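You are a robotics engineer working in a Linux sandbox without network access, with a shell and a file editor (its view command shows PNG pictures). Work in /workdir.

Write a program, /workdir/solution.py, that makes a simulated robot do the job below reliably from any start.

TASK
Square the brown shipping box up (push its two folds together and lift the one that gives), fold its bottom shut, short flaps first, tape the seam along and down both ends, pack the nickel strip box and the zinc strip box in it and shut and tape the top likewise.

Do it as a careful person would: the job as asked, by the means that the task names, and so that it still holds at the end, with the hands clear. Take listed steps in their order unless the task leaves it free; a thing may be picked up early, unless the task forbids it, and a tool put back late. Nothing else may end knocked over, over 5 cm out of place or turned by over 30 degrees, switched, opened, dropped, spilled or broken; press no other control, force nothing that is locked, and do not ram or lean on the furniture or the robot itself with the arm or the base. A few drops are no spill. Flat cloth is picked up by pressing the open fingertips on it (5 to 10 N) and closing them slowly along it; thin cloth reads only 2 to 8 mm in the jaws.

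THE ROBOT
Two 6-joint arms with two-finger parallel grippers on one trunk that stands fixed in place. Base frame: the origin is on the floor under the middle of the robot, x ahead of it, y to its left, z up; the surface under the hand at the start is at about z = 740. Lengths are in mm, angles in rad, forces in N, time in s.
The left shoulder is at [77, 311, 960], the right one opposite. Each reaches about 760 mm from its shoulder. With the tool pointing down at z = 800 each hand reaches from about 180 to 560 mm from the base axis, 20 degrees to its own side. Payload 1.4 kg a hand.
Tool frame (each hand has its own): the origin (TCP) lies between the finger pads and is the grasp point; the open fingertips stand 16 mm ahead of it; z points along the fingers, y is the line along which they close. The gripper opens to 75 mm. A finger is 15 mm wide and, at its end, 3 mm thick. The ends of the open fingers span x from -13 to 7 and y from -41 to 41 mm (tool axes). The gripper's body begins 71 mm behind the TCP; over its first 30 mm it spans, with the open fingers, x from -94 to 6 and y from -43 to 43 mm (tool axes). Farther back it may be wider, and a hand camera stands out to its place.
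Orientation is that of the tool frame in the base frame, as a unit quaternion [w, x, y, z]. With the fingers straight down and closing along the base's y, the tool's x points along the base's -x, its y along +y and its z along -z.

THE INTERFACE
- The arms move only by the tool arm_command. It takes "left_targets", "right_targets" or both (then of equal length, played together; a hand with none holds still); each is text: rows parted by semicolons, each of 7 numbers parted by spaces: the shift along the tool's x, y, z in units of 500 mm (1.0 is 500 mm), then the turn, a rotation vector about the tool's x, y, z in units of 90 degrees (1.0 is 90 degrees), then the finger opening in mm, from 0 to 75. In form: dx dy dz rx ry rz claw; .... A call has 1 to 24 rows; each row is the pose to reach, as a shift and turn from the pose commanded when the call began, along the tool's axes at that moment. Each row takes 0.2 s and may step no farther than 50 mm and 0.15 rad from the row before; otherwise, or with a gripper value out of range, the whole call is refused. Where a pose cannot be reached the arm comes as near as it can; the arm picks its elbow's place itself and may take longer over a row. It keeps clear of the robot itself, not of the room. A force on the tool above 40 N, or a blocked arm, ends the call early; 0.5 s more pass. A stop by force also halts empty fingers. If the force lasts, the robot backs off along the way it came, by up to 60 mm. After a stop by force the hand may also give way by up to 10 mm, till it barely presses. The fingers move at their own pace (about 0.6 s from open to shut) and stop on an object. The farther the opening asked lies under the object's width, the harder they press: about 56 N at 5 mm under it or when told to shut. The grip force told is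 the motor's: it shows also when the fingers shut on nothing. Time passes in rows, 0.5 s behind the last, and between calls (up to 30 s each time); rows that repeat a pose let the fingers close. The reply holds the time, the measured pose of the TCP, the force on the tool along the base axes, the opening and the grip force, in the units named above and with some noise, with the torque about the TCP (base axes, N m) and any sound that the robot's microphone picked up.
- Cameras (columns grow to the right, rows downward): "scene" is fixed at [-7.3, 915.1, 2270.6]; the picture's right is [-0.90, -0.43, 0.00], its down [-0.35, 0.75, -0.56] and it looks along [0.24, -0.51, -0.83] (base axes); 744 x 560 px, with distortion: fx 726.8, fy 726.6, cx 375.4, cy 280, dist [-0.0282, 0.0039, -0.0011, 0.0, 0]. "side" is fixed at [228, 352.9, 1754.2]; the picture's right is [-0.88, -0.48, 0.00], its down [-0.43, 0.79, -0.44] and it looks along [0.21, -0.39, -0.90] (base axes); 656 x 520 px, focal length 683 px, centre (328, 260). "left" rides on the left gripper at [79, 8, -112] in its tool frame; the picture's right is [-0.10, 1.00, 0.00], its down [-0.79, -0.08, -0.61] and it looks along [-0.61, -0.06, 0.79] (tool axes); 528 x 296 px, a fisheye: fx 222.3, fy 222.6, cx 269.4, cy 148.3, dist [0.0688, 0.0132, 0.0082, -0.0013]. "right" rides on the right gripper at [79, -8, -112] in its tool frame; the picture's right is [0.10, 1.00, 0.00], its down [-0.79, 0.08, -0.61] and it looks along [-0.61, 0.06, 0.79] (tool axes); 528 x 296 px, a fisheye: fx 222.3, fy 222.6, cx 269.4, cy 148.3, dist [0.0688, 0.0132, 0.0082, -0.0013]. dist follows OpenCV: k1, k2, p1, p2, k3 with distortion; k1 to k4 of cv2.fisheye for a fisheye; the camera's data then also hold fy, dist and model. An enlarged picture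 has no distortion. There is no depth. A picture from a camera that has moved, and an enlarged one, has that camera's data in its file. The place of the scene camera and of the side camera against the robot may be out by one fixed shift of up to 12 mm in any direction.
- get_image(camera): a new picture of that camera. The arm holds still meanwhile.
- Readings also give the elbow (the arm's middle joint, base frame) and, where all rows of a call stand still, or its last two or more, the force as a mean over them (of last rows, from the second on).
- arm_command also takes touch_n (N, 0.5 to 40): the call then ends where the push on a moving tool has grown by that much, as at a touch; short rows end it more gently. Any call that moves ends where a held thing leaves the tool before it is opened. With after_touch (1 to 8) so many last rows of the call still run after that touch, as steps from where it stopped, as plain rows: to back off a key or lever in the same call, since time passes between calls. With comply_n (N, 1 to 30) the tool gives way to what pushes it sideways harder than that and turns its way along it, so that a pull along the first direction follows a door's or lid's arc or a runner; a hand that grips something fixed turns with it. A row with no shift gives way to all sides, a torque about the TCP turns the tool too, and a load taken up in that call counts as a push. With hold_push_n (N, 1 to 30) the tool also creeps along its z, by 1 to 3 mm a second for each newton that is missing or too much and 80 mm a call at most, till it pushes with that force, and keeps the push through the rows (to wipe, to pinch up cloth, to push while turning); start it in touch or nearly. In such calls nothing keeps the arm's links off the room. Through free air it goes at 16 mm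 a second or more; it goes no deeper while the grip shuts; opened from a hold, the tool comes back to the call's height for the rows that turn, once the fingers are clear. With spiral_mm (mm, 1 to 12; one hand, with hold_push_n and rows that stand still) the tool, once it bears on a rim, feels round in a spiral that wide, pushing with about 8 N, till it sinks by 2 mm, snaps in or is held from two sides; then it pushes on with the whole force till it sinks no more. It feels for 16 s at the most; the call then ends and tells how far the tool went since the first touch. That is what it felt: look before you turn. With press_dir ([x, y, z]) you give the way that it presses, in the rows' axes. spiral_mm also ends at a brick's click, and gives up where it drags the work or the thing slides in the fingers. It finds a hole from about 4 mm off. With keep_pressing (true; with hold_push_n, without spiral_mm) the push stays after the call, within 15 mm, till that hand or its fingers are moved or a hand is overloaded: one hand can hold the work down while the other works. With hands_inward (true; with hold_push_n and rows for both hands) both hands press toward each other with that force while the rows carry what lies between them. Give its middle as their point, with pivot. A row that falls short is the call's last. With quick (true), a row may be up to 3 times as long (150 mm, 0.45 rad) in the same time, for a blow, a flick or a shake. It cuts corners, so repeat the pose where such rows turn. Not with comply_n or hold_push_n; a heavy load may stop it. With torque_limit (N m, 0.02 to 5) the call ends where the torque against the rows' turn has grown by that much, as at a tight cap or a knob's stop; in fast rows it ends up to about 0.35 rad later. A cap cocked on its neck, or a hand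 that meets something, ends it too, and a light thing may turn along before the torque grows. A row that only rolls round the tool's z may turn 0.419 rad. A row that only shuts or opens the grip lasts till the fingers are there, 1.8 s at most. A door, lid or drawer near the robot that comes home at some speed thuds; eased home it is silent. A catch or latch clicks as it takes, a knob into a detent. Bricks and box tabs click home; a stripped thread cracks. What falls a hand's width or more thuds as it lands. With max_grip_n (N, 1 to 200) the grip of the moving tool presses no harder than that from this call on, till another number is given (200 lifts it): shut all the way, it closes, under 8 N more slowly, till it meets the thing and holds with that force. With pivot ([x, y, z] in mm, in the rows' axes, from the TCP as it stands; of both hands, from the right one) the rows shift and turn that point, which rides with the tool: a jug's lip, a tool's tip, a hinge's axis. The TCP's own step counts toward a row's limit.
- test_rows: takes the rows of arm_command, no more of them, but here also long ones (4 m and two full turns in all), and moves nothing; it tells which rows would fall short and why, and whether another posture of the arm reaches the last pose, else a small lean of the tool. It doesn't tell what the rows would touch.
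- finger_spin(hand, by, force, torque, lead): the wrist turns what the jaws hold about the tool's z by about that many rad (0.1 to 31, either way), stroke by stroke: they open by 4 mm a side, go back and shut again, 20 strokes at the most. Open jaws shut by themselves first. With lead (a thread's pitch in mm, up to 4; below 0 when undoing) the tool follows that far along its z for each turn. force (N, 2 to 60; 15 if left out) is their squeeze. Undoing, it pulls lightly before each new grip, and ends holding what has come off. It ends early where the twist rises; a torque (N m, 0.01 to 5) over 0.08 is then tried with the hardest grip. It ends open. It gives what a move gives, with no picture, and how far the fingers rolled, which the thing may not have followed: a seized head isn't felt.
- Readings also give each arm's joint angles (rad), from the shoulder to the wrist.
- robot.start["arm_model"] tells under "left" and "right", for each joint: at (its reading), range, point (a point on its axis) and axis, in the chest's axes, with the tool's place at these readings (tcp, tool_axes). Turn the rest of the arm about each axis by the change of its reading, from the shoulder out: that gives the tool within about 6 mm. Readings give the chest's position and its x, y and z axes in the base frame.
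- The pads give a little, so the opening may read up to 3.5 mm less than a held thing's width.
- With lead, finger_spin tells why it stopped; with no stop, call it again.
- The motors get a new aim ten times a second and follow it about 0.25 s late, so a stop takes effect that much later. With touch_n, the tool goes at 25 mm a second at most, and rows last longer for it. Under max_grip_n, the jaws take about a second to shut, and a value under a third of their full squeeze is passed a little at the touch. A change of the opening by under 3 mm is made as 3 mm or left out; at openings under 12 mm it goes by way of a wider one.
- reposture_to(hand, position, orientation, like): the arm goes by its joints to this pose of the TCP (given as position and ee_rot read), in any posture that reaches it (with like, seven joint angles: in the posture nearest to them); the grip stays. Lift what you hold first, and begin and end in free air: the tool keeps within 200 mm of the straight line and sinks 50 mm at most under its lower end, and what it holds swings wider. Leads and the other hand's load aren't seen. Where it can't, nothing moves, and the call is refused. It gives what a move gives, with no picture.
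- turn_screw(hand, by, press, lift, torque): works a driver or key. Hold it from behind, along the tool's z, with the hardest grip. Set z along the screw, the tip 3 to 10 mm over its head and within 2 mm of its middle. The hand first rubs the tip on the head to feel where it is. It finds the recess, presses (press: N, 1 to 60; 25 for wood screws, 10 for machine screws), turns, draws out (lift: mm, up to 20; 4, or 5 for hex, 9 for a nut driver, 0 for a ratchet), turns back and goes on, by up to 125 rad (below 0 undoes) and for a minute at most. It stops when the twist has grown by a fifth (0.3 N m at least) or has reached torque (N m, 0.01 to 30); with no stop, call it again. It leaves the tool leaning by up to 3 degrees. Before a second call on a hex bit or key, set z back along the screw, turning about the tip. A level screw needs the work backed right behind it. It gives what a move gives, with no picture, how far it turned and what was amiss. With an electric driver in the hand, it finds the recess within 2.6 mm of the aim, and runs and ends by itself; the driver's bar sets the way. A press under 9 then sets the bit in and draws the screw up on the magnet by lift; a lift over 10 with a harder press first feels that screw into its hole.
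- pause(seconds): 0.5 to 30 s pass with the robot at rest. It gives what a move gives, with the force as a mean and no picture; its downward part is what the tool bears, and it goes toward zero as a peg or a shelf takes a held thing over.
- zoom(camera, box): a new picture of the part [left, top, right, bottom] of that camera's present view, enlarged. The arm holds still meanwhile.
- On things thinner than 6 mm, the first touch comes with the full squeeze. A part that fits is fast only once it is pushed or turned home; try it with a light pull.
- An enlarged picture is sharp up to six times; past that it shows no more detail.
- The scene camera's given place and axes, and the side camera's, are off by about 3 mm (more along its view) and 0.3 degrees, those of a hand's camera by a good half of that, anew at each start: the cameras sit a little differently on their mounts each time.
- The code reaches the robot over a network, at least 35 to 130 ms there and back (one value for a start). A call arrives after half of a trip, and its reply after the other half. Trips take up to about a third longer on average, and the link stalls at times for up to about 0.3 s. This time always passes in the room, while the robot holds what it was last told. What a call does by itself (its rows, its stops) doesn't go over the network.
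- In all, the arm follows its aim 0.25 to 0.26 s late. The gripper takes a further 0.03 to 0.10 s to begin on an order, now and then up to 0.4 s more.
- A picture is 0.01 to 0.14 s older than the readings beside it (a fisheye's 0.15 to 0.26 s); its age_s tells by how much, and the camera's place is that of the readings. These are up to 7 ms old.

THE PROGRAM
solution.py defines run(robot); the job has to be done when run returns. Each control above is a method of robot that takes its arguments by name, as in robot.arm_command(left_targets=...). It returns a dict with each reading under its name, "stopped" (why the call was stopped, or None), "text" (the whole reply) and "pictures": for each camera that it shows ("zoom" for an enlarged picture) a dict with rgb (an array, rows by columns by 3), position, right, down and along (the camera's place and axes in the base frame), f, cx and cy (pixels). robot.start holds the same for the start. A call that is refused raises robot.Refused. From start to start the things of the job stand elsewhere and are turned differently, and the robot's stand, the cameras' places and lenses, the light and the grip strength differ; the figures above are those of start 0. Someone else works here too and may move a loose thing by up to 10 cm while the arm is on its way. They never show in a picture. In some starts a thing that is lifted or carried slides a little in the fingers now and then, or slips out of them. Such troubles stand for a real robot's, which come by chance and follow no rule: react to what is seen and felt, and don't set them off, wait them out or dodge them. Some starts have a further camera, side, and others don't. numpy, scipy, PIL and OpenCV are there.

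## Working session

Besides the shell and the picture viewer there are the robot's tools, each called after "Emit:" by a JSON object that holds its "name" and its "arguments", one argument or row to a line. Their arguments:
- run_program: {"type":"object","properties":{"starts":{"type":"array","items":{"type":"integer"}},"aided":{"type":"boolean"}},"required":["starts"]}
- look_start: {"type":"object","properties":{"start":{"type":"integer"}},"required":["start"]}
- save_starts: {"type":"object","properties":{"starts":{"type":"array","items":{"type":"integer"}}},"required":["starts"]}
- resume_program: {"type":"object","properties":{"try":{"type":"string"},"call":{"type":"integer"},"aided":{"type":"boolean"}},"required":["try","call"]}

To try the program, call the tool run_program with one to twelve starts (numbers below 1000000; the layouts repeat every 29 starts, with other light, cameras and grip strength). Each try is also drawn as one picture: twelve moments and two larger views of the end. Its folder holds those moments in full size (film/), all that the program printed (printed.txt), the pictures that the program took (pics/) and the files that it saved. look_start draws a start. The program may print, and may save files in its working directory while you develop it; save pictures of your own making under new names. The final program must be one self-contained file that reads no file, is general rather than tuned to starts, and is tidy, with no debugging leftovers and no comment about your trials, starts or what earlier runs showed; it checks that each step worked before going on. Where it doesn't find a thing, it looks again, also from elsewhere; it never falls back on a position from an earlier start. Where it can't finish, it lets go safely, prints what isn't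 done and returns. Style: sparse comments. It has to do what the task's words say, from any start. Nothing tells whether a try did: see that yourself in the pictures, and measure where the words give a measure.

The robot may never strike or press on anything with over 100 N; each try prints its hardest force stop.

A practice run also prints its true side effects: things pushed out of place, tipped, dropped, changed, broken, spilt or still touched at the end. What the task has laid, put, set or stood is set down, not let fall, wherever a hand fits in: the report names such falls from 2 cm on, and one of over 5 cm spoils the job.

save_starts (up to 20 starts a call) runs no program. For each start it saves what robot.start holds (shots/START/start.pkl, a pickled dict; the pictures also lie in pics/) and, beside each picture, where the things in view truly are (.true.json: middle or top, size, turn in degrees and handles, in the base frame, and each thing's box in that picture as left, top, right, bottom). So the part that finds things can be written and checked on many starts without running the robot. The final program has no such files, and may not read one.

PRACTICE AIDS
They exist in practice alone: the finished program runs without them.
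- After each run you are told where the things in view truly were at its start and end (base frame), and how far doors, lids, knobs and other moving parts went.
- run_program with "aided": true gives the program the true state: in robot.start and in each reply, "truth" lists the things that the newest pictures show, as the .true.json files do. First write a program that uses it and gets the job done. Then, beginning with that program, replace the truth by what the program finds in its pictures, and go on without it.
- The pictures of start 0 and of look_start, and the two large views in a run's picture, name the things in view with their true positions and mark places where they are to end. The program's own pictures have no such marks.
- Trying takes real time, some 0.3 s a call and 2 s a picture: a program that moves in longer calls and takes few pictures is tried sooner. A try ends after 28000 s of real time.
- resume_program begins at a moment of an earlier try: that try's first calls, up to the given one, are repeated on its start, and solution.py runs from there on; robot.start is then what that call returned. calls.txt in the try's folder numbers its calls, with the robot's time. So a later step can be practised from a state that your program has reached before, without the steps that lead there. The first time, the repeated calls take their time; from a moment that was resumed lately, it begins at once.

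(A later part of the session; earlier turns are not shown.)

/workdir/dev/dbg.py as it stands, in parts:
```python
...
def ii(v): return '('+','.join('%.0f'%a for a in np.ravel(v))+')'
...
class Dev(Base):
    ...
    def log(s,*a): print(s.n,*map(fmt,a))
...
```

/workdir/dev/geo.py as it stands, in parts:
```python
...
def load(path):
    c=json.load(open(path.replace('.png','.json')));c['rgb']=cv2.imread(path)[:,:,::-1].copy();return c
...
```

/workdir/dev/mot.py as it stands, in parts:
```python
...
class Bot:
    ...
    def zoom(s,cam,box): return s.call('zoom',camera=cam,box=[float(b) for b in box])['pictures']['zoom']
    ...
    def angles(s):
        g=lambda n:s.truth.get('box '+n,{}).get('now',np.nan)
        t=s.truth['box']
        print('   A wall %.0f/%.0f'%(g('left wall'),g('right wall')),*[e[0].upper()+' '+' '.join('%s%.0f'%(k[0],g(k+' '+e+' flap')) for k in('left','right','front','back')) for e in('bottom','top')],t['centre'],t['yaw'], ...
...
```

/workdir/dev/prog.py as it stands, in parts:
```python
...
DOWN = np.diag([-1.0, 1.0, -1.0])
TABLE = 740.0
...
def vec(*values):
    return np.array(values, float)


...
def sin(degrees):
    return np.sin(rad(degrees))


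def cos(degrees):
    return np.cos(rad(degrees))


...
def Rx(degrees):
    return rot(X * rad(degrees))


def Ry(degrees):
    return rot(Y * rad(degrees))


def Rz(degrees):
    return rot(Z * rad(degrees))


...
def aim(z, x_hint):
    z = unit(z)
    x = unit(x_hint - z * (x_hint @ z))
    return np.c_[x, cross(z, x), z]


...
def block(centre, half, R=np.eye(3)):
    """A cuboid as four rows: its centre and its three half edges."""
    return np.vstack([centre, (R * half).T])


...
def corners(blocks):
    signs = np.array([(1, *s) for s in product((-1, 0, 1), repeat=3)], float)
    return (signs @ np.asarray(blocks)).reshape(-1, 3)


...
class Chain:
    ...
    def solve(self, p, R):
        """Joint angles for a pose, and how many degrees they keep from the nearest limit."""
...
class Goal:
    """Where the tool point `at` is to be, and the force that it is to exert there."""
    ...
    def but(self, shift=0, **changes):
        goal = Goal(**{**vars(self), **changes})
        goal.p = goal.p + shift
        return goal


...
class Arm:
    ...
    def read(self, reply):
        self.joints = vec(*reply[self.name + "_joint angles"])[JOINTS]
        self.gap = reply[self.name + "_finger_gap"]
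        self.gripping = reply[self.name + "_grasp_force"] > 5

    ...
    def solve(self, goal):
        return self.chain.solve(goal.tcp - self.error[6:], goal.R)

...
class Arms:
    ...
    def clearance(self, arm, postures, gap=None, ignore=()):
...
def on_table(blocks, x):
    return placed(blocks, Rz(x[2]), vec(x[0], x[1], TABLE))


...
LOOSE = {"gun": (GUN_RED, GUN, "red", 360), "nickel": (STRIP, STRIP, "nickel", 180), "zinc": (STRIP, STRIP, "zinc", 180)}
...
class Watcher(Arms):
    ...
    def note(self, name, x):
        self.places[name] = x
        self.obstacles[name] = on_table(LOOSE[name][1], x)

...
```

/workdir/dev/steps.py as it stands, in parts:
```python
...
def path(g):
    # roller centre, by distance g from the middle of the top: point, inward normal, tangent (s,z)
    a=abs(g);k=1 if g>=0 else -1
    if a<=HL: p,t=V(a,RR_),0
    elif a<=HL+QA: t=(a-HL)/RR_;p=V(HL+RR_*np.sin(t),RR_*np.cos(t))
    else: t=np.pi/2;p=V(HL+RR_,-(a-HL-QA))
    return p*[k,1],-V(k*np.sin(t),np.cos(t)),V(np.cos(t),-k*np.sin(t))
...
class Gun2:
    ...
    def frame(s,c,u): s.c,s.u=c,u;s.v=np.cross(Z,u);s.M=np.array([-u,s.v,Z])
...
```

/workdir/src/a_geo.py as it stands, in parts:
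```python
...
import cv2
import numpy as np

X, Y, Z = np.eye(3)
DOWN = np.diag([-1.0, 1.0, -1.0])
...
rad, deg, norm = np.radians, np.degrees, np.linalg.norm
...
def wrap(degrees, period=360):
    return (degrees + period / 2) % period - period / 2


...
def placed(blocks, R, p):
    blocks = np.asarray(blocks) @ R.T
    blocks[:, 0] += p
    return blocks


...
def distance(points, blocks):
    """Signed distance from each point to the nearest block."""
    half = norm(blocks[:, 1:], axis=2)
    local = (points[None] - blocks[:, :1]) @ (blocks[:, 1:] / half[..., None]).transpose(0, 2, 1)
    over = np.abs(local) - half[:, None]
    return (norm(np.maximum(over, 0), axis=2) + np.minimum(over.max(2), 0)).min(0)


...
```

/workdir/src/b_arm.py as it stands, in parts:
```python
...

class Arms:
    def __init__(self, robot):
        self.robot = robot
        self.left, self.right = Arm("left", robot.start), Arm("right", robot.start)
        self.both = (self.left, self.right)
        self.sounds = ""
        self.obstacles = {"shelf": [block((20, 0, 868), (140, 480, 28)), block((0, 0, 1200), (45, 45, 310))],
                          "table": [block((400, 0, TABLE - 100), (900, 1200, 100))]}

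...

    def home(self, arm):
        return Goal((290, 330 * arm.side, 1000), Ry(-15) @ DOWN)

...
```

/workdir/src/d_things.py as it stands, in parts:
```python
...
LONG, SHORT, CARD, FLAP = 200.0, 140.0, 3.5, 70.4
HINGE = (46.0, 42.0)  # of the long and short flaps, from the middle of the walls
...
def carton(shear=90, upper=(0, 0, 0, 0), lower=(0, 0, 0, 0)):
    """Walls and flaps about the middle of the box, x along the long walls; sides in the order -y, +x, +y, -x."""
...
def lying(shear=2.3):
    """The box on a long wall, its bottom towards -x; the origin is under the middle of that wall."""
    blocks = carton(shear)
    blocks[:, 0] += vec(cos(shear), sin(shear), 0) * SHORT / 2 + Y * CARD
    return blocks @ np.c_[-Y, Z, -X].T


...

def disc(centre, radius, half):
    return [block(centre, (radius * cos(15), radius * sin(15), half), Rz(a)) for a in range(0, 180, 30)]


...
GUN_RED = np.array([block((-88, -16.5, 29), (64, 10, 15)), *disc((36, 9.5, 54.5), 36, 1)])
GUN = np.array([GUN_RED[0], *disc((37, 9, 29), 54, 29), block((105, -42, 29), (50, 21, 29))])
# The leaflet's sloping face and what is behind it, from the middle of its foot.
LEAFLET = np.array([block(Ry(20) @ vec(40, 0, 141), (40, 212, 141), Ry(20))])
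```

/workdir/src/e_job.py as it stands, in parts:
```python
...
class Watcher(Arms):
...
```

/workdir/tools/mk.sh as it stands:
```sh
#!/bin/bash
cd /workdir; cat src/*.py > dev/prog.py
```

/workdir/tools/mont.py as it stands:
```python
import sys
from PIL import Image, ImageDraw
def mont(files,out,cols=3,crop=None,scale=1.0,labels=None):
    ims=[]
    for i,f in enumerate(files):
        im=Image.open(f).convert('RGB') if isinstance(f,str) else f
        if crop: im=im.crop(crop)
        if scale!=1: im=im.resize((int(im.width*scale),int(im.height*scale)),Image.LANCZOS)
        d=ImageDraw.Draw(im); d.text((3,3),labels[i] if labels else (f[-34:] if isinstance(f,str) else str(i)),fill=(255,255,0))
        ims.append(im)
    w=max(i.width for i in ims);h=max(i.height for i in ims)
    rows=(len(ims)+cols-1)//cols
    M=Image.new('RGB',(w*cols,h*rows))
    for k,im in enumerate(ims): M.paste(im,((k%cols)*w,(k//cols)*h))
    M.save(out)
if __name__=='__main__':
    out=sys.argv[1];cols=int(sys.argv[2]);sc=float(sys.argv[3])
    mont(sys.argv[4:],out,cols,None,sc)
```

```bash
cd /workdir; git init -q . 2>/dev/null; echo -e "runs\nshots\npics\nview\nold\n__pycache__\nstart0" > .gitignore; mv src/e_job.py src/e_look.py; cat > src/f_moves.py <<'E'
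# ---------------------------------------------------------------- the hands' ways, each in the frame of its work

def framed(x, goals, height=TABLE):
    """Goals given about the place x = (x, y, turn), in the base frame."""
    if not isinstance(goals, Goal):
        return [framed(x, goal, height) for goal in goals]
    R = Rz(x[2])
    return goals.but(p=R @ goals.p + (x[0], x[1], height), R=R @ goals.R, force=R @ goals.force)


def backstop(y, z, force=(0, 0, 0)):
    return Goal((0, y, z), Rx(-35) @ DOWN, 0, force, (0, -2.5, 16))


def lifter(y, z, gap=7, force=(0, 0, 0)):
    return Goal((0, y, z), Rx(38) @ DOWN, gap, force, (0, gap / 2 + 2.5, 16))


def rising_wall(shear, push=0):
    """The lifting fingers on the wall that rises, a little under its fold."""
    under, slope = np.clip((shear - 20) * 0.4, 0, 18), max(shear, 69)
    p = 135 * vec(-cos(shear), sin(shear)) - under * vec(-cos(slope), sin(slope)) - min(3, under / 3) * vec(sin(shear), cos(shear))
    return lifter(p[0] - 100, p[1] + 2, force=push * Y)


def on_fold(shear, press=0, radius=135):
    return lifter(-100 - radius * cos(shear), 2 + radius * sin(shear), force=-press * Z)


def flap_fingers(dip):
    return aim(vec(cos(dip), 0, -sin(dip)), -Y)


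def hook(tilt, dip, depth, gap, shift=(0, 0, 0)):
    """The lower finger under the upper long flap of the lying box, as that tilts about its far end."""
    p = vec(115.5, -15, 0) + Ry(tilt) @ vec(-231, 0, 143) + shift
    return Goal(p, flap_fingers(dip), gap, at=(0, gap / 2, 16 - depth))


HOOKING = [hook(0, 60, 0, 75, (-20, 0, 70)), hook(0, 55, 15, 75, (-15, 0, 0)), hook(0, 40, 48, 75, (-4, 0, -3)),
           *(hook(tilt, 40 - tilt, 50, gap) for tilt, gap in ((5, 60), (10, 45), (15, 28), (20, 12)))]


def raising(start, end):
    """From the hooked box at `start` until it stands at `end`, whose x lies along the short walls."""
    first = vec(*(start[:2] + Rz(start[2])[:2, 0] * 31), start[2])
    goals = []
    for tilt, lift in [(20, 12), *((tilt, 15) for tilt in range(30, 91, 10)), (90, -1)]:
        p = Ry(tilt) @ vec(-115.5, -15, 71.5) + Z * (lift + 73 * cos(tilt) + 115.5 * sin(tilt))
        goals.append(framed(first + (end - first) * (tilt - 20) / 70, Goal(p, flap_fingers(tilt), 0, at=(0, 0, -34))))
    return goals + [goals[-1].but(gap=40), goals[-1].but(65 * Z, gap=40, R=Rz(30) @ Ry(-14) @ Rz(-30) @ goals[-1].R)]


def on_flap(side, half, radius, angle, lean, force=0, back=0, pitch=0):
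    """A fingertip on the flap that is hinged `half` to that side, folded in by `angle`."""
    out = Y * side
    along, normal = Z * cos(angle) - out * sin(angle), out * cos(angle) + Z * sin(angle)
    R = Rx(-side * lean) @ Ry(-pitch) @ DOWN
    return Goal(out * half - X * back + along * radius + normal * 3, R, 0, -force * normal, (0, 0, 14))


def on_short(side, *pose):
    return on_flap(side, 102, *pose, back=35).but(-4 * Z)


def on_long(side, radius, angle, force=0):
    return on_flap(side, 72, radius, angle, 45, force, pitch=10)


def holding(x, y, z, press=0):
    """The left fingertip on the shut flaps, leaning far out of the gun's way."""
    return Goal((x, y, z + 2), Rx(-55) @ DOWN, 0, -press * Z, (0, -2.5, 15))


def pinching(side, x, z, half, squeeze=0):
    return Goal((x, side * half, z), Rx(-side * 45) @ Ry(-10) @ DOWN, 0, -side * squeeze * Y, (0, -side * 2.5, 15))


ROLLER = vec(141.5, -50.5, 29)
GUN_GRIP = Goal(ROLLER + (-195, 33.5, -8), Ry(-35) @ DOWN, at=(0, 0, 0))
HALF_RUN, BEND = 99.0, 17.0
CORNER = HALF_RUN + np.pi / 2 * BEND
RUN = (-CORNER - 55, CORNER + 55)


def track(way):
    """The roller's middle, the normal into the box and the tangent, `way` from mid-seam towards -x."""
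    turn = np.sign(way) * np.clip((abs(way) - HALF_RUN) / BEND, 0, np.pi / 2)
    normal, tangent = vec(np.sin(turn), 0, -np.cos(turn)), vec(-np.cos(turn), 0, -np.sin(turn))
    beyond = np.sign(way) * max(abs(way) - CORNER, 0)
    return vec(-np.clip(way, -HALF_RUN, HALF_RUN), 0, 2) - BEND * normal + beyond * tangent, normal, tangent


def way_of(p):
    along, up = abs(p[0]) - HALF_RUN, p[2] - 2
    if along <= 0 and up > -4:
        return -p[0]
    return -np.sign(p[0]) * (CORNER - up if up <= 0 else HALF_RUN + BEND * np.arctan2(along, up))


def gun_turn(slope):
    """The gun's axes with its handle raised by `slope` from the way it goes."""
    return np.c_[vec(cos(slope), 0, -sin(slope)), vec(sin(slope), 0, cos(slope)), -Y]


def handle_slope(way):
    return np.interp(way, [-200, -135, -90, 0, 95], [85, 84, 74, 55, 37])


def taping(way, out=0, slope=None):
    p, normal, _ = track(way)
    R = gun_turn(slope or handle_slope(way)) @ GUN_GRIP.R
    return Goal(p - out * normal, R, 0, at=GUN_GRIP.R.T @ (ROLLER - GUN_GRIP.p))


GUN_HELD = (corners(GUN) - GUN_GRIP.p) @ GUN_GRIP.R


E
python3 - <<'E'
s=open('/workdir/src/d_things.py').read()
s=s.replace("GUN = np.array([GUN_RED[0], *disc((37, 9, 29), 54, 29), block((105, -42, 29), (50, 21, 29))])","GUN = np.array([GUN_RED[0], *disc((37, 9, 29), 54, 29)[::2], block((105, -42, 29), (50, 21, 29))])")
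open('/workdir/src/d_things.py','w').write(s)
E
tools/mk.sh; cat > tools/tapeplan.py <<'E'
import sys;sys.path.insert(0,'/workdir/dev')
from dbg import *
class Rb: start=pickle.load(open('/workdir/shots/0/start.pkl','rb'))
j=Watcher(Rb);L,R=j.both;del j.obstacles['box'];del j.obstacles['leaflet']
R.held=GUN_HELD
def m(arm,goals,ign=()):
    q,s=zip(*map(arm.solve,goals));return min(s),j.clearance(arm,q,22 if arm is R else 0,('arm',)+ign).min()
for top in(902.4,833):
  print('top',top)
  for yaw in(-15,0,10,20,30,40,50):
    print(' yaw',yaw,'  x:',*['%11d'%x for x in range(330,460,25)])
    for y in(0,-60,-120,-180,-240):
        o=[]
        for x in range(330,460,25):
            f=(x,y,yaw);a=m(R,framed(f,[taping(w) for w in(RUN[0],-CORNER,-90,0,95,CORNER,RUN[1])]+[taping(RUN[0],15),taping(RUN[1],15,50)],top))
            R.held=GUN_HELD[:0]
            b=min(m(L,framed(f,[on_long(1,95,-35),on_long(1,62,0),on_long(1,50,90),holding(-70,-9,50),holding(-70,-9,0),holding(0,56,0)],top))[0],m(R,framed(f,[on_long(-1,95,-35),on_long(-1,62,0),on_long(-1,50,90)],top))[0])
            R.held=GUN_HELD
            o.append('%3.0f %3.0f %3.0f'%(*a,b) if min(*a,b)>-3 else '     .     ')
        if any('.' not in k for k in o): print('   y %4d  '%y,*o,sep='|')
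E
python3 tools/tapeplan.py
```

```text
top 902.4
 yaw -15   x:         330         355         380         405         430         455
 yaw 0   x:         330         355         380         405         430         455
 yaw 10   x:         330         355         380         405         430         455
   y  -60  |     .     |     .     | -2  25  18|     .     |     .     |     .     
 yaw 20   x:         330         355         380         405         430         455
 yaw 30   x:         330         355         380         405         430         455
 yaw 40   x:         330         355         380         405         430         455
 yaw 50   x:         330         355         380         405         430         455
top 833
 yaw -15   x:         330         355         380         405         430         455
 yaw 0   x:         330         355         380         405         430         455
 yaw 10   x:         330         355         380         405         430         455
 yaw 20   x:         330         355         380         405         430         455
 yaw 30   x:         330         355         380         405         430         455
 yaw 40   x:         330         355         380         405         430         455
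 yaw 50   x:         330         355         380         405         430         455
```

```bash
cd /workdir; cat > /tmp/t.py <<'E'
exec(open('/workdir/tools/tapeplan.py').read().split('for top in')[0])
for f,top in(((398,-135,0),902.4),((398,-135,10),902.4),((398,-100,20),902.4),((398,-135,0),833),((398,-135,20),833)):
    print(f,top)
    for w in(RUN[0],-CORNER,-90,0,95,CORNER,RUN[1]):
        g=framed(f,taping(w),top);q,s=R.solve(g);print('  %4.0f'%w,ii(g.tcp),ii(deg(q)),'%.0f %.0f'%(s,j.clearance(R,[q],22,('arm',))[0]))
E
python3 /tmp/t.py; grep -h -o 'q([^)]*)' runs/059*/log.txt | head -3;  grep -h 'UNREACH\|CLEAR\|CLIP' runs/05[6-9]*/log.txt | head
```

```text
(398, -135, 0) 902.4
  -181 (529,-127,1047) (1,44,53,76,35,92) 11 95
  -126 (520,-127,1102) (1,43,42,85,35,93) 3 149
   -90 (466,-127,1118) (2,22,73,67,35,93) 21 165
     0 (314,-127,1100) (3,-22,125,38,37,94) 24 163
    95 (167,-127,1066) (11,-74,153,40,44,99) 14 84
   126 (146,-127,1049) (17,-83,157,44,49,103) 5 68
   181 (146,-127,994) (17,-88,169,44,49,103) -7 24
(398, -135, 10) 902.4
  -181 (526,-104,1047) (4,60,24,88,35,80) -11 90
  -126 (517,-106,1102) (4,54,24,88,35,80) -15 143
   -90 (464,-115,1118) (3,34,54,86,34,78) 2 165
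     0 (313,-142,1100) (-2,-10,114,57,30,71) 28 163
    95 (170,-167,1066) (-21,-40,141,83,20,28) 5 93
   126 (149,-171,1049) (-28,-38,145,88,22,7) -8 82
   181 (149,-171,994) (-28,-35,157,81,22,7) 7 39
(398, -100, 20) 902.4
  -181 (519,-48,1047) (11,62,24,88,35,74) -20 75
  -126 (510,-51,1102) (11,56,24,88,35,74) -26 128
   -90 (460,-69,1118) (10,50,25,88,33,71) -16 178
     0 (316,-121,1100) (3,-1,105,66,28,60) 22 163
    95 (179,-171,1066) (-17,-25,135,88,22,10) -1 98
   126 (159,-179,1049) (-23,-24,140,88,24,-4) -8 85
   181 (159,-179,994) (-23,-18,150,81,24,-4) 7 46
(398, -135, 0) 833
  -181 (529,-127,977) (1,45,68,60,35,92) 22 25
  -126 (520,-127,1033) (1,39,65,66,35,93) 20 80
   -90 (466,-127,1049) (2,21,89,51,35,93) 25 96
     0 (314,-127,1031) (3,-19,140,21,37,94) 24 94
    95 (167,-127,996) (11,-84,169,34,44,99) 4 42
   126 (146,-127,979) (17,-88,172,45,49,103) -11 4
   181 (146,-127,924) (17,-88,175,61,49,103) -37 -48
(398, -135, 20) 833
  -181 (519,-83,977) (7,69,24,88,36,68) -12 12
  -126 (510,-86,1033) (7,63,24,88,35,67) -16 68
   -90 (460,-104,1049) (5,42,56,88,34,63) 0 96
     0 (316,-156,1031) (-4,5,115,64,28,45) 24 94
    95 (179,-206,996) (-30,-7,143,87,29,-16) 1 63
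   126 (159,-214,979) (-37,-4,148,88,34,-25) 0 38
   181 (159,-214,924) (-37,9,153,69,34,-25) 19 3
q(20,-79,166,30,54,108)
q(16,-71,163,30,50,107)
  ! 232 CLIPPED right x1 1 (151,-113,1035) (41,-89,161,27,75,116)
  ! 233 CLIPPED right x3 2 (151,-113,1030) (41,-90,162,28,75,116)
  ! 233 UNREACHABLE right x1 3 (151,-113,1020) 0.01 (39,-88,164,37,73,116)
  ! 234 UNREACHABLE right x3 6 (151,-113,1005) 0.03 (37,-88,166,35,70,114)
  ! 234 CLIPPED right x3 1 (151,-113,1015) (38,-89,166,31,71,114)
  ! 235 UNREACHABLE right x3 9 (151,-113,990) 0.04 (35,-88,169,34,68,113)
  ! 235 CLIPPED right x3 1 (151,-113,990) (34,-89,171,31,66,112)
  ! 239 UNREACHABLE right x1 5 (156,-114,994) 0.03 (33,-88,169,34,66,114)
  ! 239 CLIPPED right x2 1 (160,-114,998) (31,-89,167,33,63,116)
  ! 286 CLIPPED right x1 2 (188,-96,1078) (40,-70,154,29,78,120)
```

```bash
cd /workdir; cat > /tmp/t.py <<'E'
exec(open('/workdir/tools/tapeplan.py').read().split('for top in')[0])
import prog
def goals(beta,s0):
    G=Ry(-beta)@DOWN;at=G.T@(ROLLER-GUN_GRIP.p);o=[]
    for w,out,sl in((RUN[0],10,s0),(-CORNER,0,s0),(-90,0,s0-12),(0,0,55),(95,0,39),(CORNER,0,38),(RUN[1],0,38),(RUN[1],5,48)):
        p,n,_=track(w);o.append(Goal(p-out*n,gun_turn(sl)@G,0,at=at))
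    return o
R.held=GUN_HELD[:0]
for top in(833,902.4):
  print('top',top)
  for x in(340,370,400,430):
    res=[]
    for beta,yaw,y in product(range(-15,61,15),range(-120,91,10),range(-300,61,40)):
        gs=framed((x,y,yaw),goals(beta,85),top);s=99;Q=[]
        for g in(gs[6],gs[1],*gs):
            q,k=R.solve(g);s=min(s,k);Q.append(q)
            if s<-3: break
        else:
            c=j.clearance(R,Q,22,('arm',)).min();res.append((min(2*s,c),beta,yaw,y,s,c))
    res.sort(reverse=True);seen=set();o=[]
    for r in res:
        if r[2] not in seen and r[0]>0: seen.add(r[2]);o.append(r)
    print(' x',x,*['yaw%d b%d y%d:%.0f/%.0f;'%(r[2],r[1],r[3],r[4],r[5]) for r in sorted(o,key=lambda r:r[2])])
E
time python3 /tmp/t.py
```

```text
top 833
 x 340
 x 370
 x 400
 x 430
top 902.4
 x 340 yaw0 b15 y-140:4/18; yaw10 b15 y-100:2/18;
 x 370 yaw0 b15 y-140:2/18;
 x 400 yaw-20 b15 y-260:6/23; yaw0 b30 y-100:1/33;
 x 430 yaw-10 b30 y-180:0/41;
real	0m5.718s
user	0m5.795s
sys	0m0.024s
```

```bash
cd /workdir; cat > /tmp/t.py <<'E'
exec(open('/workdir/tools/tapeplan.py').read().split('for top in')[0])
from scipy.optimize import minimize
DN=float(sys.argv[1])
def goals(beta,s0,flip=0):
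    G=Ry(-beta)@DOWN@Rz(180*flip);at=G.T@(ROLLER-GUN_GRIP.p);o=[]
    for w,out,sl in((-CORNER-DN,10,s0),(-CORNER,0,s0),(-90,0,min(s0-5,74)),(0,0,55),(95,0,39),(CORNER,0,38),(CORNER+DN,0,38),(CORNER+DN,5,48)):
        p,n,_=track(w);o.append(Goal(p-out*n,gun_turn(sl)@G,0,at=at))
    return o
R.held=GUN_HELD[:0]
def ev(v,x,yaw,top,flip,full=0):
    y,beta,s0=v[0]*5,np.clip(v[1],-20,60),np.clip(v[2],78,100)
    q,s=zip(*map(R.solve,framed((x,y,yaw),goals(beta,s0,flip),top)));c=j.clearance(R,q,22,('arm',))
    m=np.minimum(np.array(s),c/2)
    if full:
        k=m.argmin();lim=np.minimum(q[k]-R.chain.low,R.chain.high-q[k]).argmin()+1
        return '%.0f(y%.0f b%.0f s%.0f #%d %s)'%(m.min(),y,beta,s0,k,'c' if c[k]/2<s[k] else 'j%d'%lim)
    return -m.min()
top=833
for flip in(0,1):
  for yaw in(-120,-90,-60,-40,-20,0,20,40,60):
    o=[]
    for x in(350,390,430):
        st=sorted(product(range(-60,21,10),(-15,15,45),(85,)),key=lambda v:ev(v,x,yaw,top,flip))[0]
        r=minimize(ev,st,(x,yaw,top,flip),'Nelder-Mead',options=dict(maxfev=70,initial_simplex=np.vstack([st,st+7*np.eye(3)])));o.append(ev(r.x,x,yaw,top,flip,1))
    print(flip,yaw,*o)
E
time python3 /tmp/t.py 40
```

```text
0 -120 -28(y-165 b7 s78 #0 j6) -28(y-163 b16 s78 #5 j4) -34(y-164 b17 s100 #2 j6)
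0 -90 -28(y147 b-12 s78 #0 j4) -28(y143 b-17 s78 #0 j4) -29(y135 b-20 s78 #0 j4)
0 -60 -25(y-359 b60 s78 #7 j6) -25(y-321 b14 s90 #7 j3) -3(y-572 b37 s78 #6 j3)
0 -40 -27(y-249 b13 s86 #7 j2) -24(y-208 b15 s86 #7 j3) -13(y-316 b31 s96 #7 j3)
0 -20 -10(y-246 b15 s84 #7 c) -3(y-257 b10 s83 #6 c) 3(y-304 b22 s83 #6 c)
0 0 -5(y-142 b21 s81 #6 j2) -1(y-179 b22 s81 #6 c) 7(y-172 b13 s78 #4 j5)
0 20 1(y-66 b28 s80 #6 c) 4(y30 b9 s78 #6 j3) -2(y17 b2 s78 #0 j6)
0 40 -8(y-38 b60 s78 #1 j4) -14(y-119 b60 s78 #1 j4) -27(y-228 b60 s78 #1 j4)
0 60 -20(y-86 b60 s78 #2 j4) -25(y-136 b60 s78 #1 j4) -34(y-239 b60 s78 #1 j4)
1 -120 28(y-595 b53 s82 #5 j5) 25(y-556 b45 s100 #5 j5) 44(y-628 b16 s100 #1 j5)
1 -90 20(y-373 b14 s92 #6 c) 35(y-541 b42 s78 #5 j5) 35(y-461 b26 s100 #5 j5)
1 -60 13(y-150 b43 s94 #6 c) 25(y-410 b60 s78 #6 c) 26(y-315 b60 s78 #6 c)
1 -40 14(y-325 b45 s88 #6 c) 19(y-336 b60 s78 #6 c) 20(y-318 b56 s78 #1 j4)
1 -20 13(y-235 b43 s84 #6 c) 13(y-231 b43 s82 #6 c) 18(y-207 b52 s78 #6 c)
1 0 13(y-127 b43 s82 #6 c) 13(y-117 b49 s78 #6 c) 9(y103 b18 s78 #6 c)
1 20 0(y109 b3 s89 #6 j3) 6(y117 b5 s78 #6 c) 3(y62 b2 s78 #6 j4)
1 40 -26(y-170 b60 s83 #4 j4) -33(y-192 b60 s83 #7 j4) -44(y-402 b52 s78 #3 j4)
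1 60 -35(y-89 b60 s86 #3 j6) -41(y-297 b60 s83 #3 j4) -43(y-306 b60 s87 #4 j4)
real	0m21.117s
user	0m21.196s
sys	0m0.056s
```

```bash
cd /workdir; cat > /tmp/t2.py <<'E'
exec(open('/tmp/t.py').read().split('R.held=GUN_HELD[:0]')[0])
S=pickle.load(open('/workdir/dev/sites.pkl','rb'))
def ev(v,top,flip,beta,s0,site,full=0):
    f=(v[0]*3,v[1]*5,v[2]);G=Ry(-beta)@DOWN@Rz(180*flip);R.held=(corners(GUN)-GUN_GRIP.p)@G
    q,s=zip(*map(R.solve,framed(f,goals(beta,s0,flip),top)));c=j.clearance(R,q,22,('arm','table'));R.held=GUN_HELD[:0]
    m=np.minimum(np.array(s),c/2)
    b=min([L.solve(g)[1] for g in framed(f,[on_long(1,95,-35),on_long(1,50,90),holding(-70,-9,50),holding(0,56,0)],top)]+[R.solve(g)[1] for g in framed(f,[on_long(-1,95,-35),on_long(-1,50,90)],top)])
    e=(f[0]-100*cos(f[2])-70*abs(sin(f[2]))-site['bounds'][0,0]+20)/2
    if full:
        k=m.argmin();lim=np.minimum(q[k]-R.chain.low,R.chain.high-q[k]).argmin()+1
        return '%3.0f %-14s#%d%-2s b%-3.0f'%(min(m.min(),b,e),ii(f),k,'c' if c[k]/2<s[k] else 'j%d'%lim,b)
    return -min(m.min(),b,e)
for s in(19,1,15,25,0):
  site=S[s];j.obstacles['leaflet']=on_table(LEAFLET,site['leaflet'])
  for top in(833,902.4):
    o=[]
    for flip,beta,s0 in((0,20,82),(0,20,70),(1,30,82),(1,30,70)):
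        a=(top,flip,beta,s0,site);x=min(site['leaflet'][0]-180,430)/3
        st=np.array(sorted(product((x,),range(-50,11,10),(-30,-15,0,15)),key=lambda v:ev(v,*a))[0])
        r=minimize(ev,st,a,'Nelder-Mead',options=dict(maxfev=80,initial_simplex=np.vstack([st,st+6*np.eye(3)])));o.append(ev(r.x,*a,1))
    print('%2d'%s,int(top),*o,sep='|')
E
time python3 /tmp/t2.py 40; ls runs/018*/pics | head -30 | tr '\n' ' '; ls runs/058*/pics | tr '\n' ' ' | cut -c1-600
```

```text
19|833| -2 (366,-119,14) #6c  b17 | -0 (389,-120,6)  #6c  b26 |  3 (382,-191,-22)#6c  b6  |  3 (399,-217,-15)#6c  b8  
19|902|  6 (330,-70,16)  #6c  b13 | 11 (374,-77,13)  #5j5 b11 | 10 (370,-148,-4) #6c  b18 | 12 (373,-18,17)  #0c  b15 
 1|833| -0 (386,-83,12)  #6c  b25 | 10 (396,-55,22)  #6c  b13 |  3 (380,-151,-15)#6c  b29 |  3 (405,-119,-11)#6c  b31 
 1|902| 11 (376,-149,-0) #5j5 b14 | 11 (412,-155,-0) #5j5 b12 | 14 (379,-187,-14)#0c  b19 | 17 (397,-166,-13)#6j3 b19 
15|833|  0 (417,24,12)   #7j6 b37 | 12 (416,-98,15)  #6c  b13 |  4 (417,-83,-8)  #6j3 b36 | 13 (445,47,5)    #6c  b35 
15|902|  9 (366,-102,8)  #1j4 b14 | 11 (415,-150,1)  #6j3 b11 | 11 (414,-143,-15)#6c  b11 | 18 (388,-179,-14)#6j3 b18 
25|833|  5 (440,-189,-4) #6j3 b21 | 11 (437,-80,13)  #6j3 b17 | 12 (455,-64,-13) #6c  b12 | 18 (482,2,-6)    #1j5 b18 
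25|902|  2 (446,-90,-1)  #6j3 b24 | 11 (423,-154,-0) #6j3 b11 |  8 (432,-79,-16) #1j4 b8  | 18 (453,-87,-8)  #6c  b18 
 0|833|  5 (440,-189,-4) #6j3 b21 | 11 (430,-69,15)  #6j3 b17 | 12 (455,-64,-13) #6c  b12 | 18 (482,2,-6)    #1j5 b18 
 0|902|  2 (446,-90,-1)  #6j3 b24 | 11 (410,-140,2)  #6j3 b11 |  9 (429,-80,-16) #1j4 b9  | 18 (453,-87,-8)  #6c  b18 
000_left.json 000_left.png 000_right.json 000_right.png 000_scene.json 000_scene.png 000_side.json 000_side.png 001_side.json 001_side.png 002_scene.json 002_scene.png 011_left.json 011_left.png 012_zoom.json 012_zoom.png 013_zoom.json 013_zoom.png 015_left.json 015_left.png 016_zoom.json 016_zoom.png 017_zoom.json 017_zoom.png 020_left.json 020_left.png 021_zoom.json 021_zoom.png 022_zoom.json 022_zoom.png 275_side.json 275_side.png 276_zoom.json 276_zoom.png 277_left.json 277_left.png 283_side.json 283_side.png 289_side.json 289_side.png 294_side.json 294_side.png 295_zoom.json 295_zoom.png 296_left.json 296_left.png 301_side.json 301_side.png 302_zoom.json 302_zoom.png 303_left.json 303_left.png 305_side.json 305_side.png 306_zoom.json 306_zoom.png 307_left.json 307_left.png 313_side.json 313_side.png 319_side.json 319_side.png 326_side.json 326_side.png 332_side.json 332_side.png 338_side.json 338_side.png 342_side.json 342_side.png 343_zoom.json 343_zoom.png 344_left.json 344_left.png 350_si
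real	0m24.883s
user	0m24.927s
sys	0m0.084s
```

```bash
cd /workdir; ls runs/059*/pics | grep png | tr '\n' ' '; echo; ls runs/044*/pics | grep zoom.png; python3 - <<'E'
import sys,glob;sys.path.insert(0,'tools')
from mont import mont
a=sorted(glob.glob('runs/059*/pics/*zoom.png'));b=sorted(glob.glob('runs/044*/pics/*zoom.png'));c=sorted(glob.glob('runs/018*/pics/012_zoom.png'))
mont(b[:1]+c+a[-2:],'view/b.png',2,None,.9)
E
```

```text
366_left.png 368_side.png 369_zoom.png 370_left.png 372_side.png 374_side.png 375_zoom.png 376_left.png 379_side.png 380_zoom.png 381_left.png 384_side.png 385_zoom.png 386_scene.png 387_zoom.png 
147_zoom.png
```

View /workdir/view/b.png

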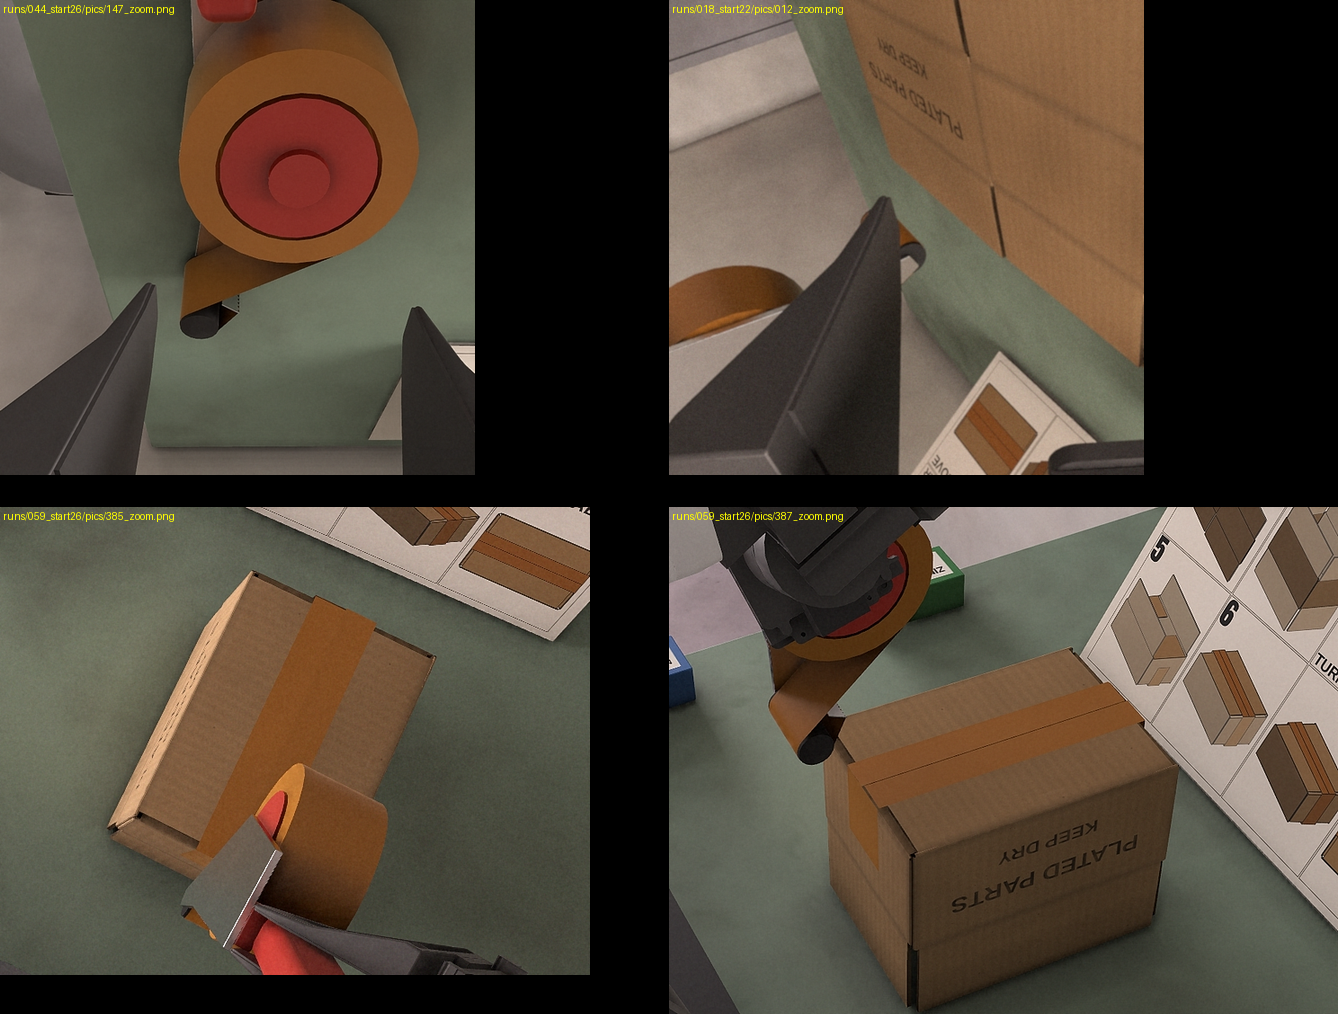

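```bash
cd /workdir; python3 - <<'E'
s=open('src/f_moves.py').read()
i=s.index('ROLLER = ');j=s.index('def track(')
s=s[:i]+'''def on_strip(x, turn, pitch, along=0, height=TABLE):
    return framed((x[0], x[1], x[2] + turn), Goal((along, 0, 24), Ry(-pitch) @ DOWN, 75, at=(0, 0, 0)), height)


def on_handle(lean):
    return Goal(ROLLER + (-195, 33.5, -6), Ry(-lean) @ DOWN, 75, at=(0, 0, 0))


HALF_RUN, BEND = 99.0, 17.0
CORNER = HALF_RUN + np.pi / 2 * BEND


'''+s[j:]
i=s.index('def handle_slope(')
s=s[:i]+'''def taping(grip, way, out=0, slope=None):
    """The hand that holds the gun by `grip`, with the roller on its track or `out` from it."""
    p, normal, _ = track(way)
    slope = slope or np.interp(way, [-CORNER - 45, -CORNER, -90, 0, 95], [79, 73, 68, 54, 38])
    return Goal(p - out * normal, gun_turn(slope) @ grip.R, 0, at=grip.R.T @ (ROLLER - grip.p))


def in_hand(blocks, grip):
    return (corners(blocks) - grip.tcp) @ grip.R


'''
s=s.replace("[goals[-1].but(gap=40), goals[-1].but(65 * Z, gap=40, R=Rz(30) @ Ry(-14) @ Rz(-30) @ goals[-1].R)]","[goals[-1].but(65 * Z, gap=40, R=Rz(30) @ Ry(-14) @ Rz(-30) @ goals[-1].R)]")
open('src/f_moves.py','w').write(s)
s=open('src/d_things.py').read()
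s=s.replace('''def disc(''','''RISE = {"bottom": HINGE[0] + FLAP, "top": HINGE[0] + 1}
RIM = {end: TABLE + rise + HINGE[0] for end, rise in RISE.items()}


def lying_box(x):
    """x: place, turn and shear."""
    return on_table(lying(*x[3:]), x)


def standing_box(x, end):
    """The box with that end up. x: place, turn of the long walls, shear and the four upper flaps' angles."""
    x = np.r_[x, (90, 0, 0, 0, 0)[len(x) - 3:]]
    return on_table(placed(carton(x[3], x[4:], [90 * (end == "top")] * 4), np.eye(3), Z * RISE[end]), x)


def disc(''')
s=s.replace("# The leaflet's sloping","ROLLER = vec(141.5, -50.5, 29)\n# The leaflet's sloping")
open('src/d_things.py','w').write(s)
s=open('src/a_geo.py').read()
s=s.replace("import numpy as np\n","import numpy as np\nfrom scipy.optimize import minimize\n")
open('src/a_geo.py','w').write(s)
s=open('src/b_arm.py').read()
s=s.replace('''    def home(self, arm):''','''    def margins(self, arm, goals, ignore=(), held=None):
        """How far the goals keep from joint limits and from obstacles, both in about millimetres."""
        postures, slacks = zip(*map(arm.solve, goals))
        before, arm.held = arm.held, arm.held if held is None else held
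        room = self.clearance(arm, postures, max(goal.gap or 0 for goal in goals), ignore)
        arm.held = before
        return np.r_[2 * np.array(slacks), room]

    def home(self, arm):''')
s=s.replace('''class Arms:''','''def worst(margins):
    return -4 * np.log(np.exp(-np.clip(np.hstack(margins), -1000, 45) / 4).sum())


def best_of(options, margins):
    return max(options, key=lambda option: worst(margins(option)))


def optimum(options, steps, margins):
    x = vec(*best_of(options, margins))
    simplex = np.vstack([x, x + np.diag(steps)])
    return minimize(lambda x: -worst(margins(x)), x, method="Nelder-Mead", options={"maxfev": 90, "initial_simplex": simplex}).x


class Arms:''')
open('src/b_arm.py','w').write(s)
E
cat > src/g_plan.py <<'E'
# ---------------------------------------------------------------- choosing where to work

STRIPS = ("nickel", "zinc")
MOVABLE = ("arm", "box", *STRIPS)


def crosswise(x):
    """The same place, with x along the short walls and away from the robot."""
    return vec(x[0], x[1], wrap(x[2] - 90, 180))


def sweep(start, end, pivot=(0, 0), count=6):
    """Places from one to another, turning about a pivot; the shift is done before the turn is."""
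    a, b = (x[:2] + Rz(x[2])[:2, :2] @ pivot for x in (start, end))
    turns = np.linspace(start[2], end[2], count + 1)
    return [vec(*(a + (b - a) * min(1, 1.5 * i / count) - Rz(turn)[:2, :2] @ pivot), turn) for i, turn in enumerate(turns)]


class Planner(Watcher):
    def room(self, blocks, ignore=MOVABLE):
        others = [b for name, b in self.obstacles.items() if name not in ("table", *ignore)]
        return distance(corners(blocks), np.vstack(others)).min()

    def support(self, x, half):
        """How far a rectangle at this place keeps inside the table's edges."""
        points = corners(on_table([block((0, 0, 0), (*half, 0))], x))[:, :2]
        return np.r_[points.min(0) - self.bounds[0], self.bounds[1] - points.max(0)].min()

    def short_flap_margins(self, x, end):
        frame, poses = crosswise(x), ((95, -35, 35), (60, 30, 35), (52, 130, 22))
        return [self.room(standing_box(x, end)) - 15, self.support(x, (102, 72)) + 5,
                *(self.margins(arm, framed(frame, [on_short(arm.side, *p) for p in poses], RIM[end]), MOVABLE) for arm in self.both)]

    def squaring_margins(self, x):
        flat, end = x[:3], vec(x[3], x[4], x[2])
        return [self.room(lying_box(flat)) - 10, self.support(flat, (70, 130)), 45 - abs(x[2]), 75 - norm(end - flat) / 2,
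                self.support(flat + (0, 240, 0), (1, 1)) + 30,
                self.margins(self.left, framed(flat, [backstop(112, 3), backstop(112, 50)]), ("table", *MOVABLE)),
                self.margins(self.right, framed(flat, [lifter(-255, 3), on_fold(90), on_fold(138)]), ("table", *MOVABLE)),
                self.margins(self.right, framed(flat, HOOKING[:3]) + raising(flat, end)[::3], MOVABLE),
                *self.short_flap_margins(end + (0, 0, 90), "bottom")]

    def sealing_margins(self, x, end):
        """x: the box's place, the hand's lean on the gun, and how far the tape goes down the ends."""
        grip, last = on_handle(x[3]), CORNER + x[4]
        rolling = [taping(grip, -last, 8), *(taping(grip, way) for way in (-CORNER, -90, 95, CORNER, last)), taping(grip, last, 5, 48)]
        margins = [self.support(x, (102, 72)) + (5 if end == "bottom" else 35), (x[4] - 36) * 3, 45 - abs(x[3] - 20),
                   self.margins(self.right, framed(x, rolling, RIM[end]), ("table", "gun", *MOVABLE), in_hand(GUN, grip)),
                   self.margins(self.left, framed(x, [holding(-70, -9, 50), holding(0, 56, 0)], RIM[end]), MOVABLE)]
        for arm in self.both:
            goals = [on_long(arm.side, 95, -35), on_long(arm.side, 50, 90)]
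            goals += [pinching(arm.side, -8, z, 80) for z in (-82, 35)] if end == "bottom" else []
            margins.append(self.margins(arm, framed(x, goals, RIM[end]), MOVABLE))
        return margins

    def plan_sites(self):
        near = max(self.bounds[0, 0] + 95, 365)
        x = optimum([(near, y, 0, near - 15, y, ) for y in range(-200, 101, 40)], (15, 20, 8, 15, 20), self.squaring_margins)
        self.sites = {"flat": x[:3], "bottom flaps": vec(x[3], x[4], x[2] + 90)}
        self.sites["top flaps"] = optimum([(near - 15, y, 90) for y in range(-120, 81, 40)], (15, 20, 8),
                                          lambda x: self.short_flap_margins(x, "top") + [60 - abs(x[2] - 90) * 2])
        far = min(self.leaflet[0] - 160, 430)
        for end in RIM:
            options = [(far, y, turn, 20, 45) for y in range(-180, 1, 45) for turn in (0, 10, 20)]
            self.sites[end] = optimum(options, (-15, 20, 6, 6, -3), lambda x: self.sealing_margins(x, end))
        self.sites["landing"] = vec(max(self.bounds[0, 0] + 125, 385), self.sites["bottom"][1] / 2, 0)

    def work_area(self):
        """Everything that the box and the hands near the table will pass over."""
        flat = self.sites["flat"]
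        area = [on_table([block((0, -70, 0), (116, 172, 60))], x) for x in sweep(self.places["box"][:3], flat, (0, -70))]
        area.append(on_table([block((25, 135, 0), (60, 35, 60))], flat))
        return np.vstack(area + [on_table(disc((0, 0, 0), 130, 60), x) for name, x in self.sites.items() if name != "flat"])


E
tools/mk.sh; cat > tools/plan.py <<'E'
import sys;sys.path.insert(0,'/workdir/dev')
from dbg import *
class Rb: start=pickle.load(open('/workdir/shots/0/start.pkl','rb'))
S=pickle.load(open('/workdir/dev/sites.pkl','rb'))
def site(s):
    j=Dev(Rb) if hasattr(prog,'Job') else Planner(Rb);d=S[s];j.bounds,j.leaflet=d['bounds'],d['leaflet'];j.obstacles['leaflet']=on_table(LEAFLET,j.leaflet);j.places['box']=d['places']['box'];j.obstacles['box']=lying_box(j.places['box'])
    for k in LOOSE: j.note(k,d['places'][k])
    return j
def low(m):
    v=[np.min(a) for a in m];k=int(np.argmin(v));return '%.0f#%d.%d'%(v[k],k,np.argmin(m[k]))
if __name__=='__main__':
  for s in map(int,sys.argv[1:]):
    j=site(s);t=time.time();j.plan_sites();T=j.sites;A=j.work_area()
    print(s,ii(T['flat']),ii(T['bottom flaps'][:2]),low(j.squaring_margins(np.r_[T['flat'],T['bottom flaps'][:2]])),'|',ii(T['top flaps']),low(j.short_flap_margins(T['top flaps'],'top')),*['| '+ii(T[e])+' '+low(j.sealing_margins(T[e],e)) for e in RIM],'|',ii([distance(corners(j.obstacles[k]),A).min() for k in STRIPS]),'%.0fs'%(time.time()-t))
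E
python3 tools/plan.py 19 1 15 25 & python3 tools/plan.py 0 16 8 5 > /tmp/o; wait; cat /tmp/o
```

```text
19 (362,24,-0) (313,-49) 21#0.0 | (350,-80,90) 55#3.5 | (373,-115,7,33,44) 20#3.12 | (374,-130,10,23,38) 2#3.12 | (14,-60) 3s
1 (378,19,1) (340,1) -3#6.3 | (350,-80,90) 55#3.5 | (381,-119,6,33,46) 24#6.0 | (389,28,21,8,43) 9#3.5 | (12,-34) 3s
15 (386,-30,-4) (330,-68) 29#7.5 | (350,-80,90) 55#3.5 | (398,-164,-2,34,47) 24#6.0 | (418,-103,9,17,43) 14#3.0 | (-18,-27) 3s
25 (438,-83,-7) (419,-134) 18#11.0 | (445,-83,87) 50#3.0 | (438,-175,-4,19,44) 16#0.0 | (439,-185,0,30,42) 13#3.12 | (-25,-9) 4s
0 (421,-68,-9) (388,-121) 26#7.5 | (392,-101,88) 47#1.0 | (404,-166,-2,32,47) 24#6.0 | (439,-185,0,30,42) 13#3.12 | (14,-17) 3s
16 (385,-117,-10) (344,-94) 32#7.5 | (350,-80,90) 55#3.5 | (395,-166,-2,32,48) 25#6.0 | (439,-185,0,30,42) 13#3.12 | (-56,-34) 3s
8 (366,-42,8) (351,-43) -8#6.3 | (350,-80,90) 55#3.5 | (384,-144,2,32,48) 25#6.0 | (398,-65,15,17,44) 9#3.12 | (6,49) 3s
5 (382,-86,-12) (349,-103) 31#7.5 | (350,-80,90) 55#3.5 | (399,-164,-2,34,47) 24#6.0 | (414,-167,4,19,39) 3#3.12 | (-19,-15) 3s
```

```bash
cd /workdir; cat > /tmp/t.py <<'E'
import sys;sys.path.insert(0,'/workdir/tools')
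from plan import *
for s,xs in((1,[(378,60,0,340,20),(378,60,-10,340,20),(378,40,10,340,10),(370,80,0,330,20)]),(8,[(370,20,0,330,0),(370,0,10,330,0)])):
    j=site(s)
    for x in xs: print(s,x,*[ii(m) for m in j.squaring_margins(vec(*x))[:8]])
E
python3 /tmp/t.py
```

```text
1 (378, 60, 0, 340, 20) (48) (105) (45) (47) (24) (106,106,118,118) (100,106,95,-2,130,118) (39,82,82,52,55,-9,0,89,39,38,88,124,169,177)
1 (378, 60, -10, 340, 20) (43) (95) (35) (47) (24) (100,85,98,113) (88,114,113,-2,102,104) (14,55,72,40,37,-12,5,79,39,37,88,120,168,177)
1 (378, 40, 10, 340, 10) (10) (115) (35) (51) (44) (100,102,81,81) (77,76,80,-10,103,107) (63,109,92,71,80,5,3,85,30,27,85,132,168,172)
1 (370, 80, 0, 330, 20) (56) (85) (45) (39) (4) (106,106,110,110) (100,108,93,4,123,111) (32,75,81,49,50,-4,6,84,33,30,86,118,168,169)
8 (370, 20, 0, 330, 0) (72) (145) (45) (53) (114) (107,107,110,110) (101,101,111,-2,123,111) (48,91,82,53,76,11,16,81,33,30,86,131,165,168)
8 (370, 0, 10, 330, 0) (33) (123) (35) (55) (134) (96,99,73,74) (71,71,96,3,124,125) (67,110,91,73,94,15,14,77,25,19,78,130,161,165)
```

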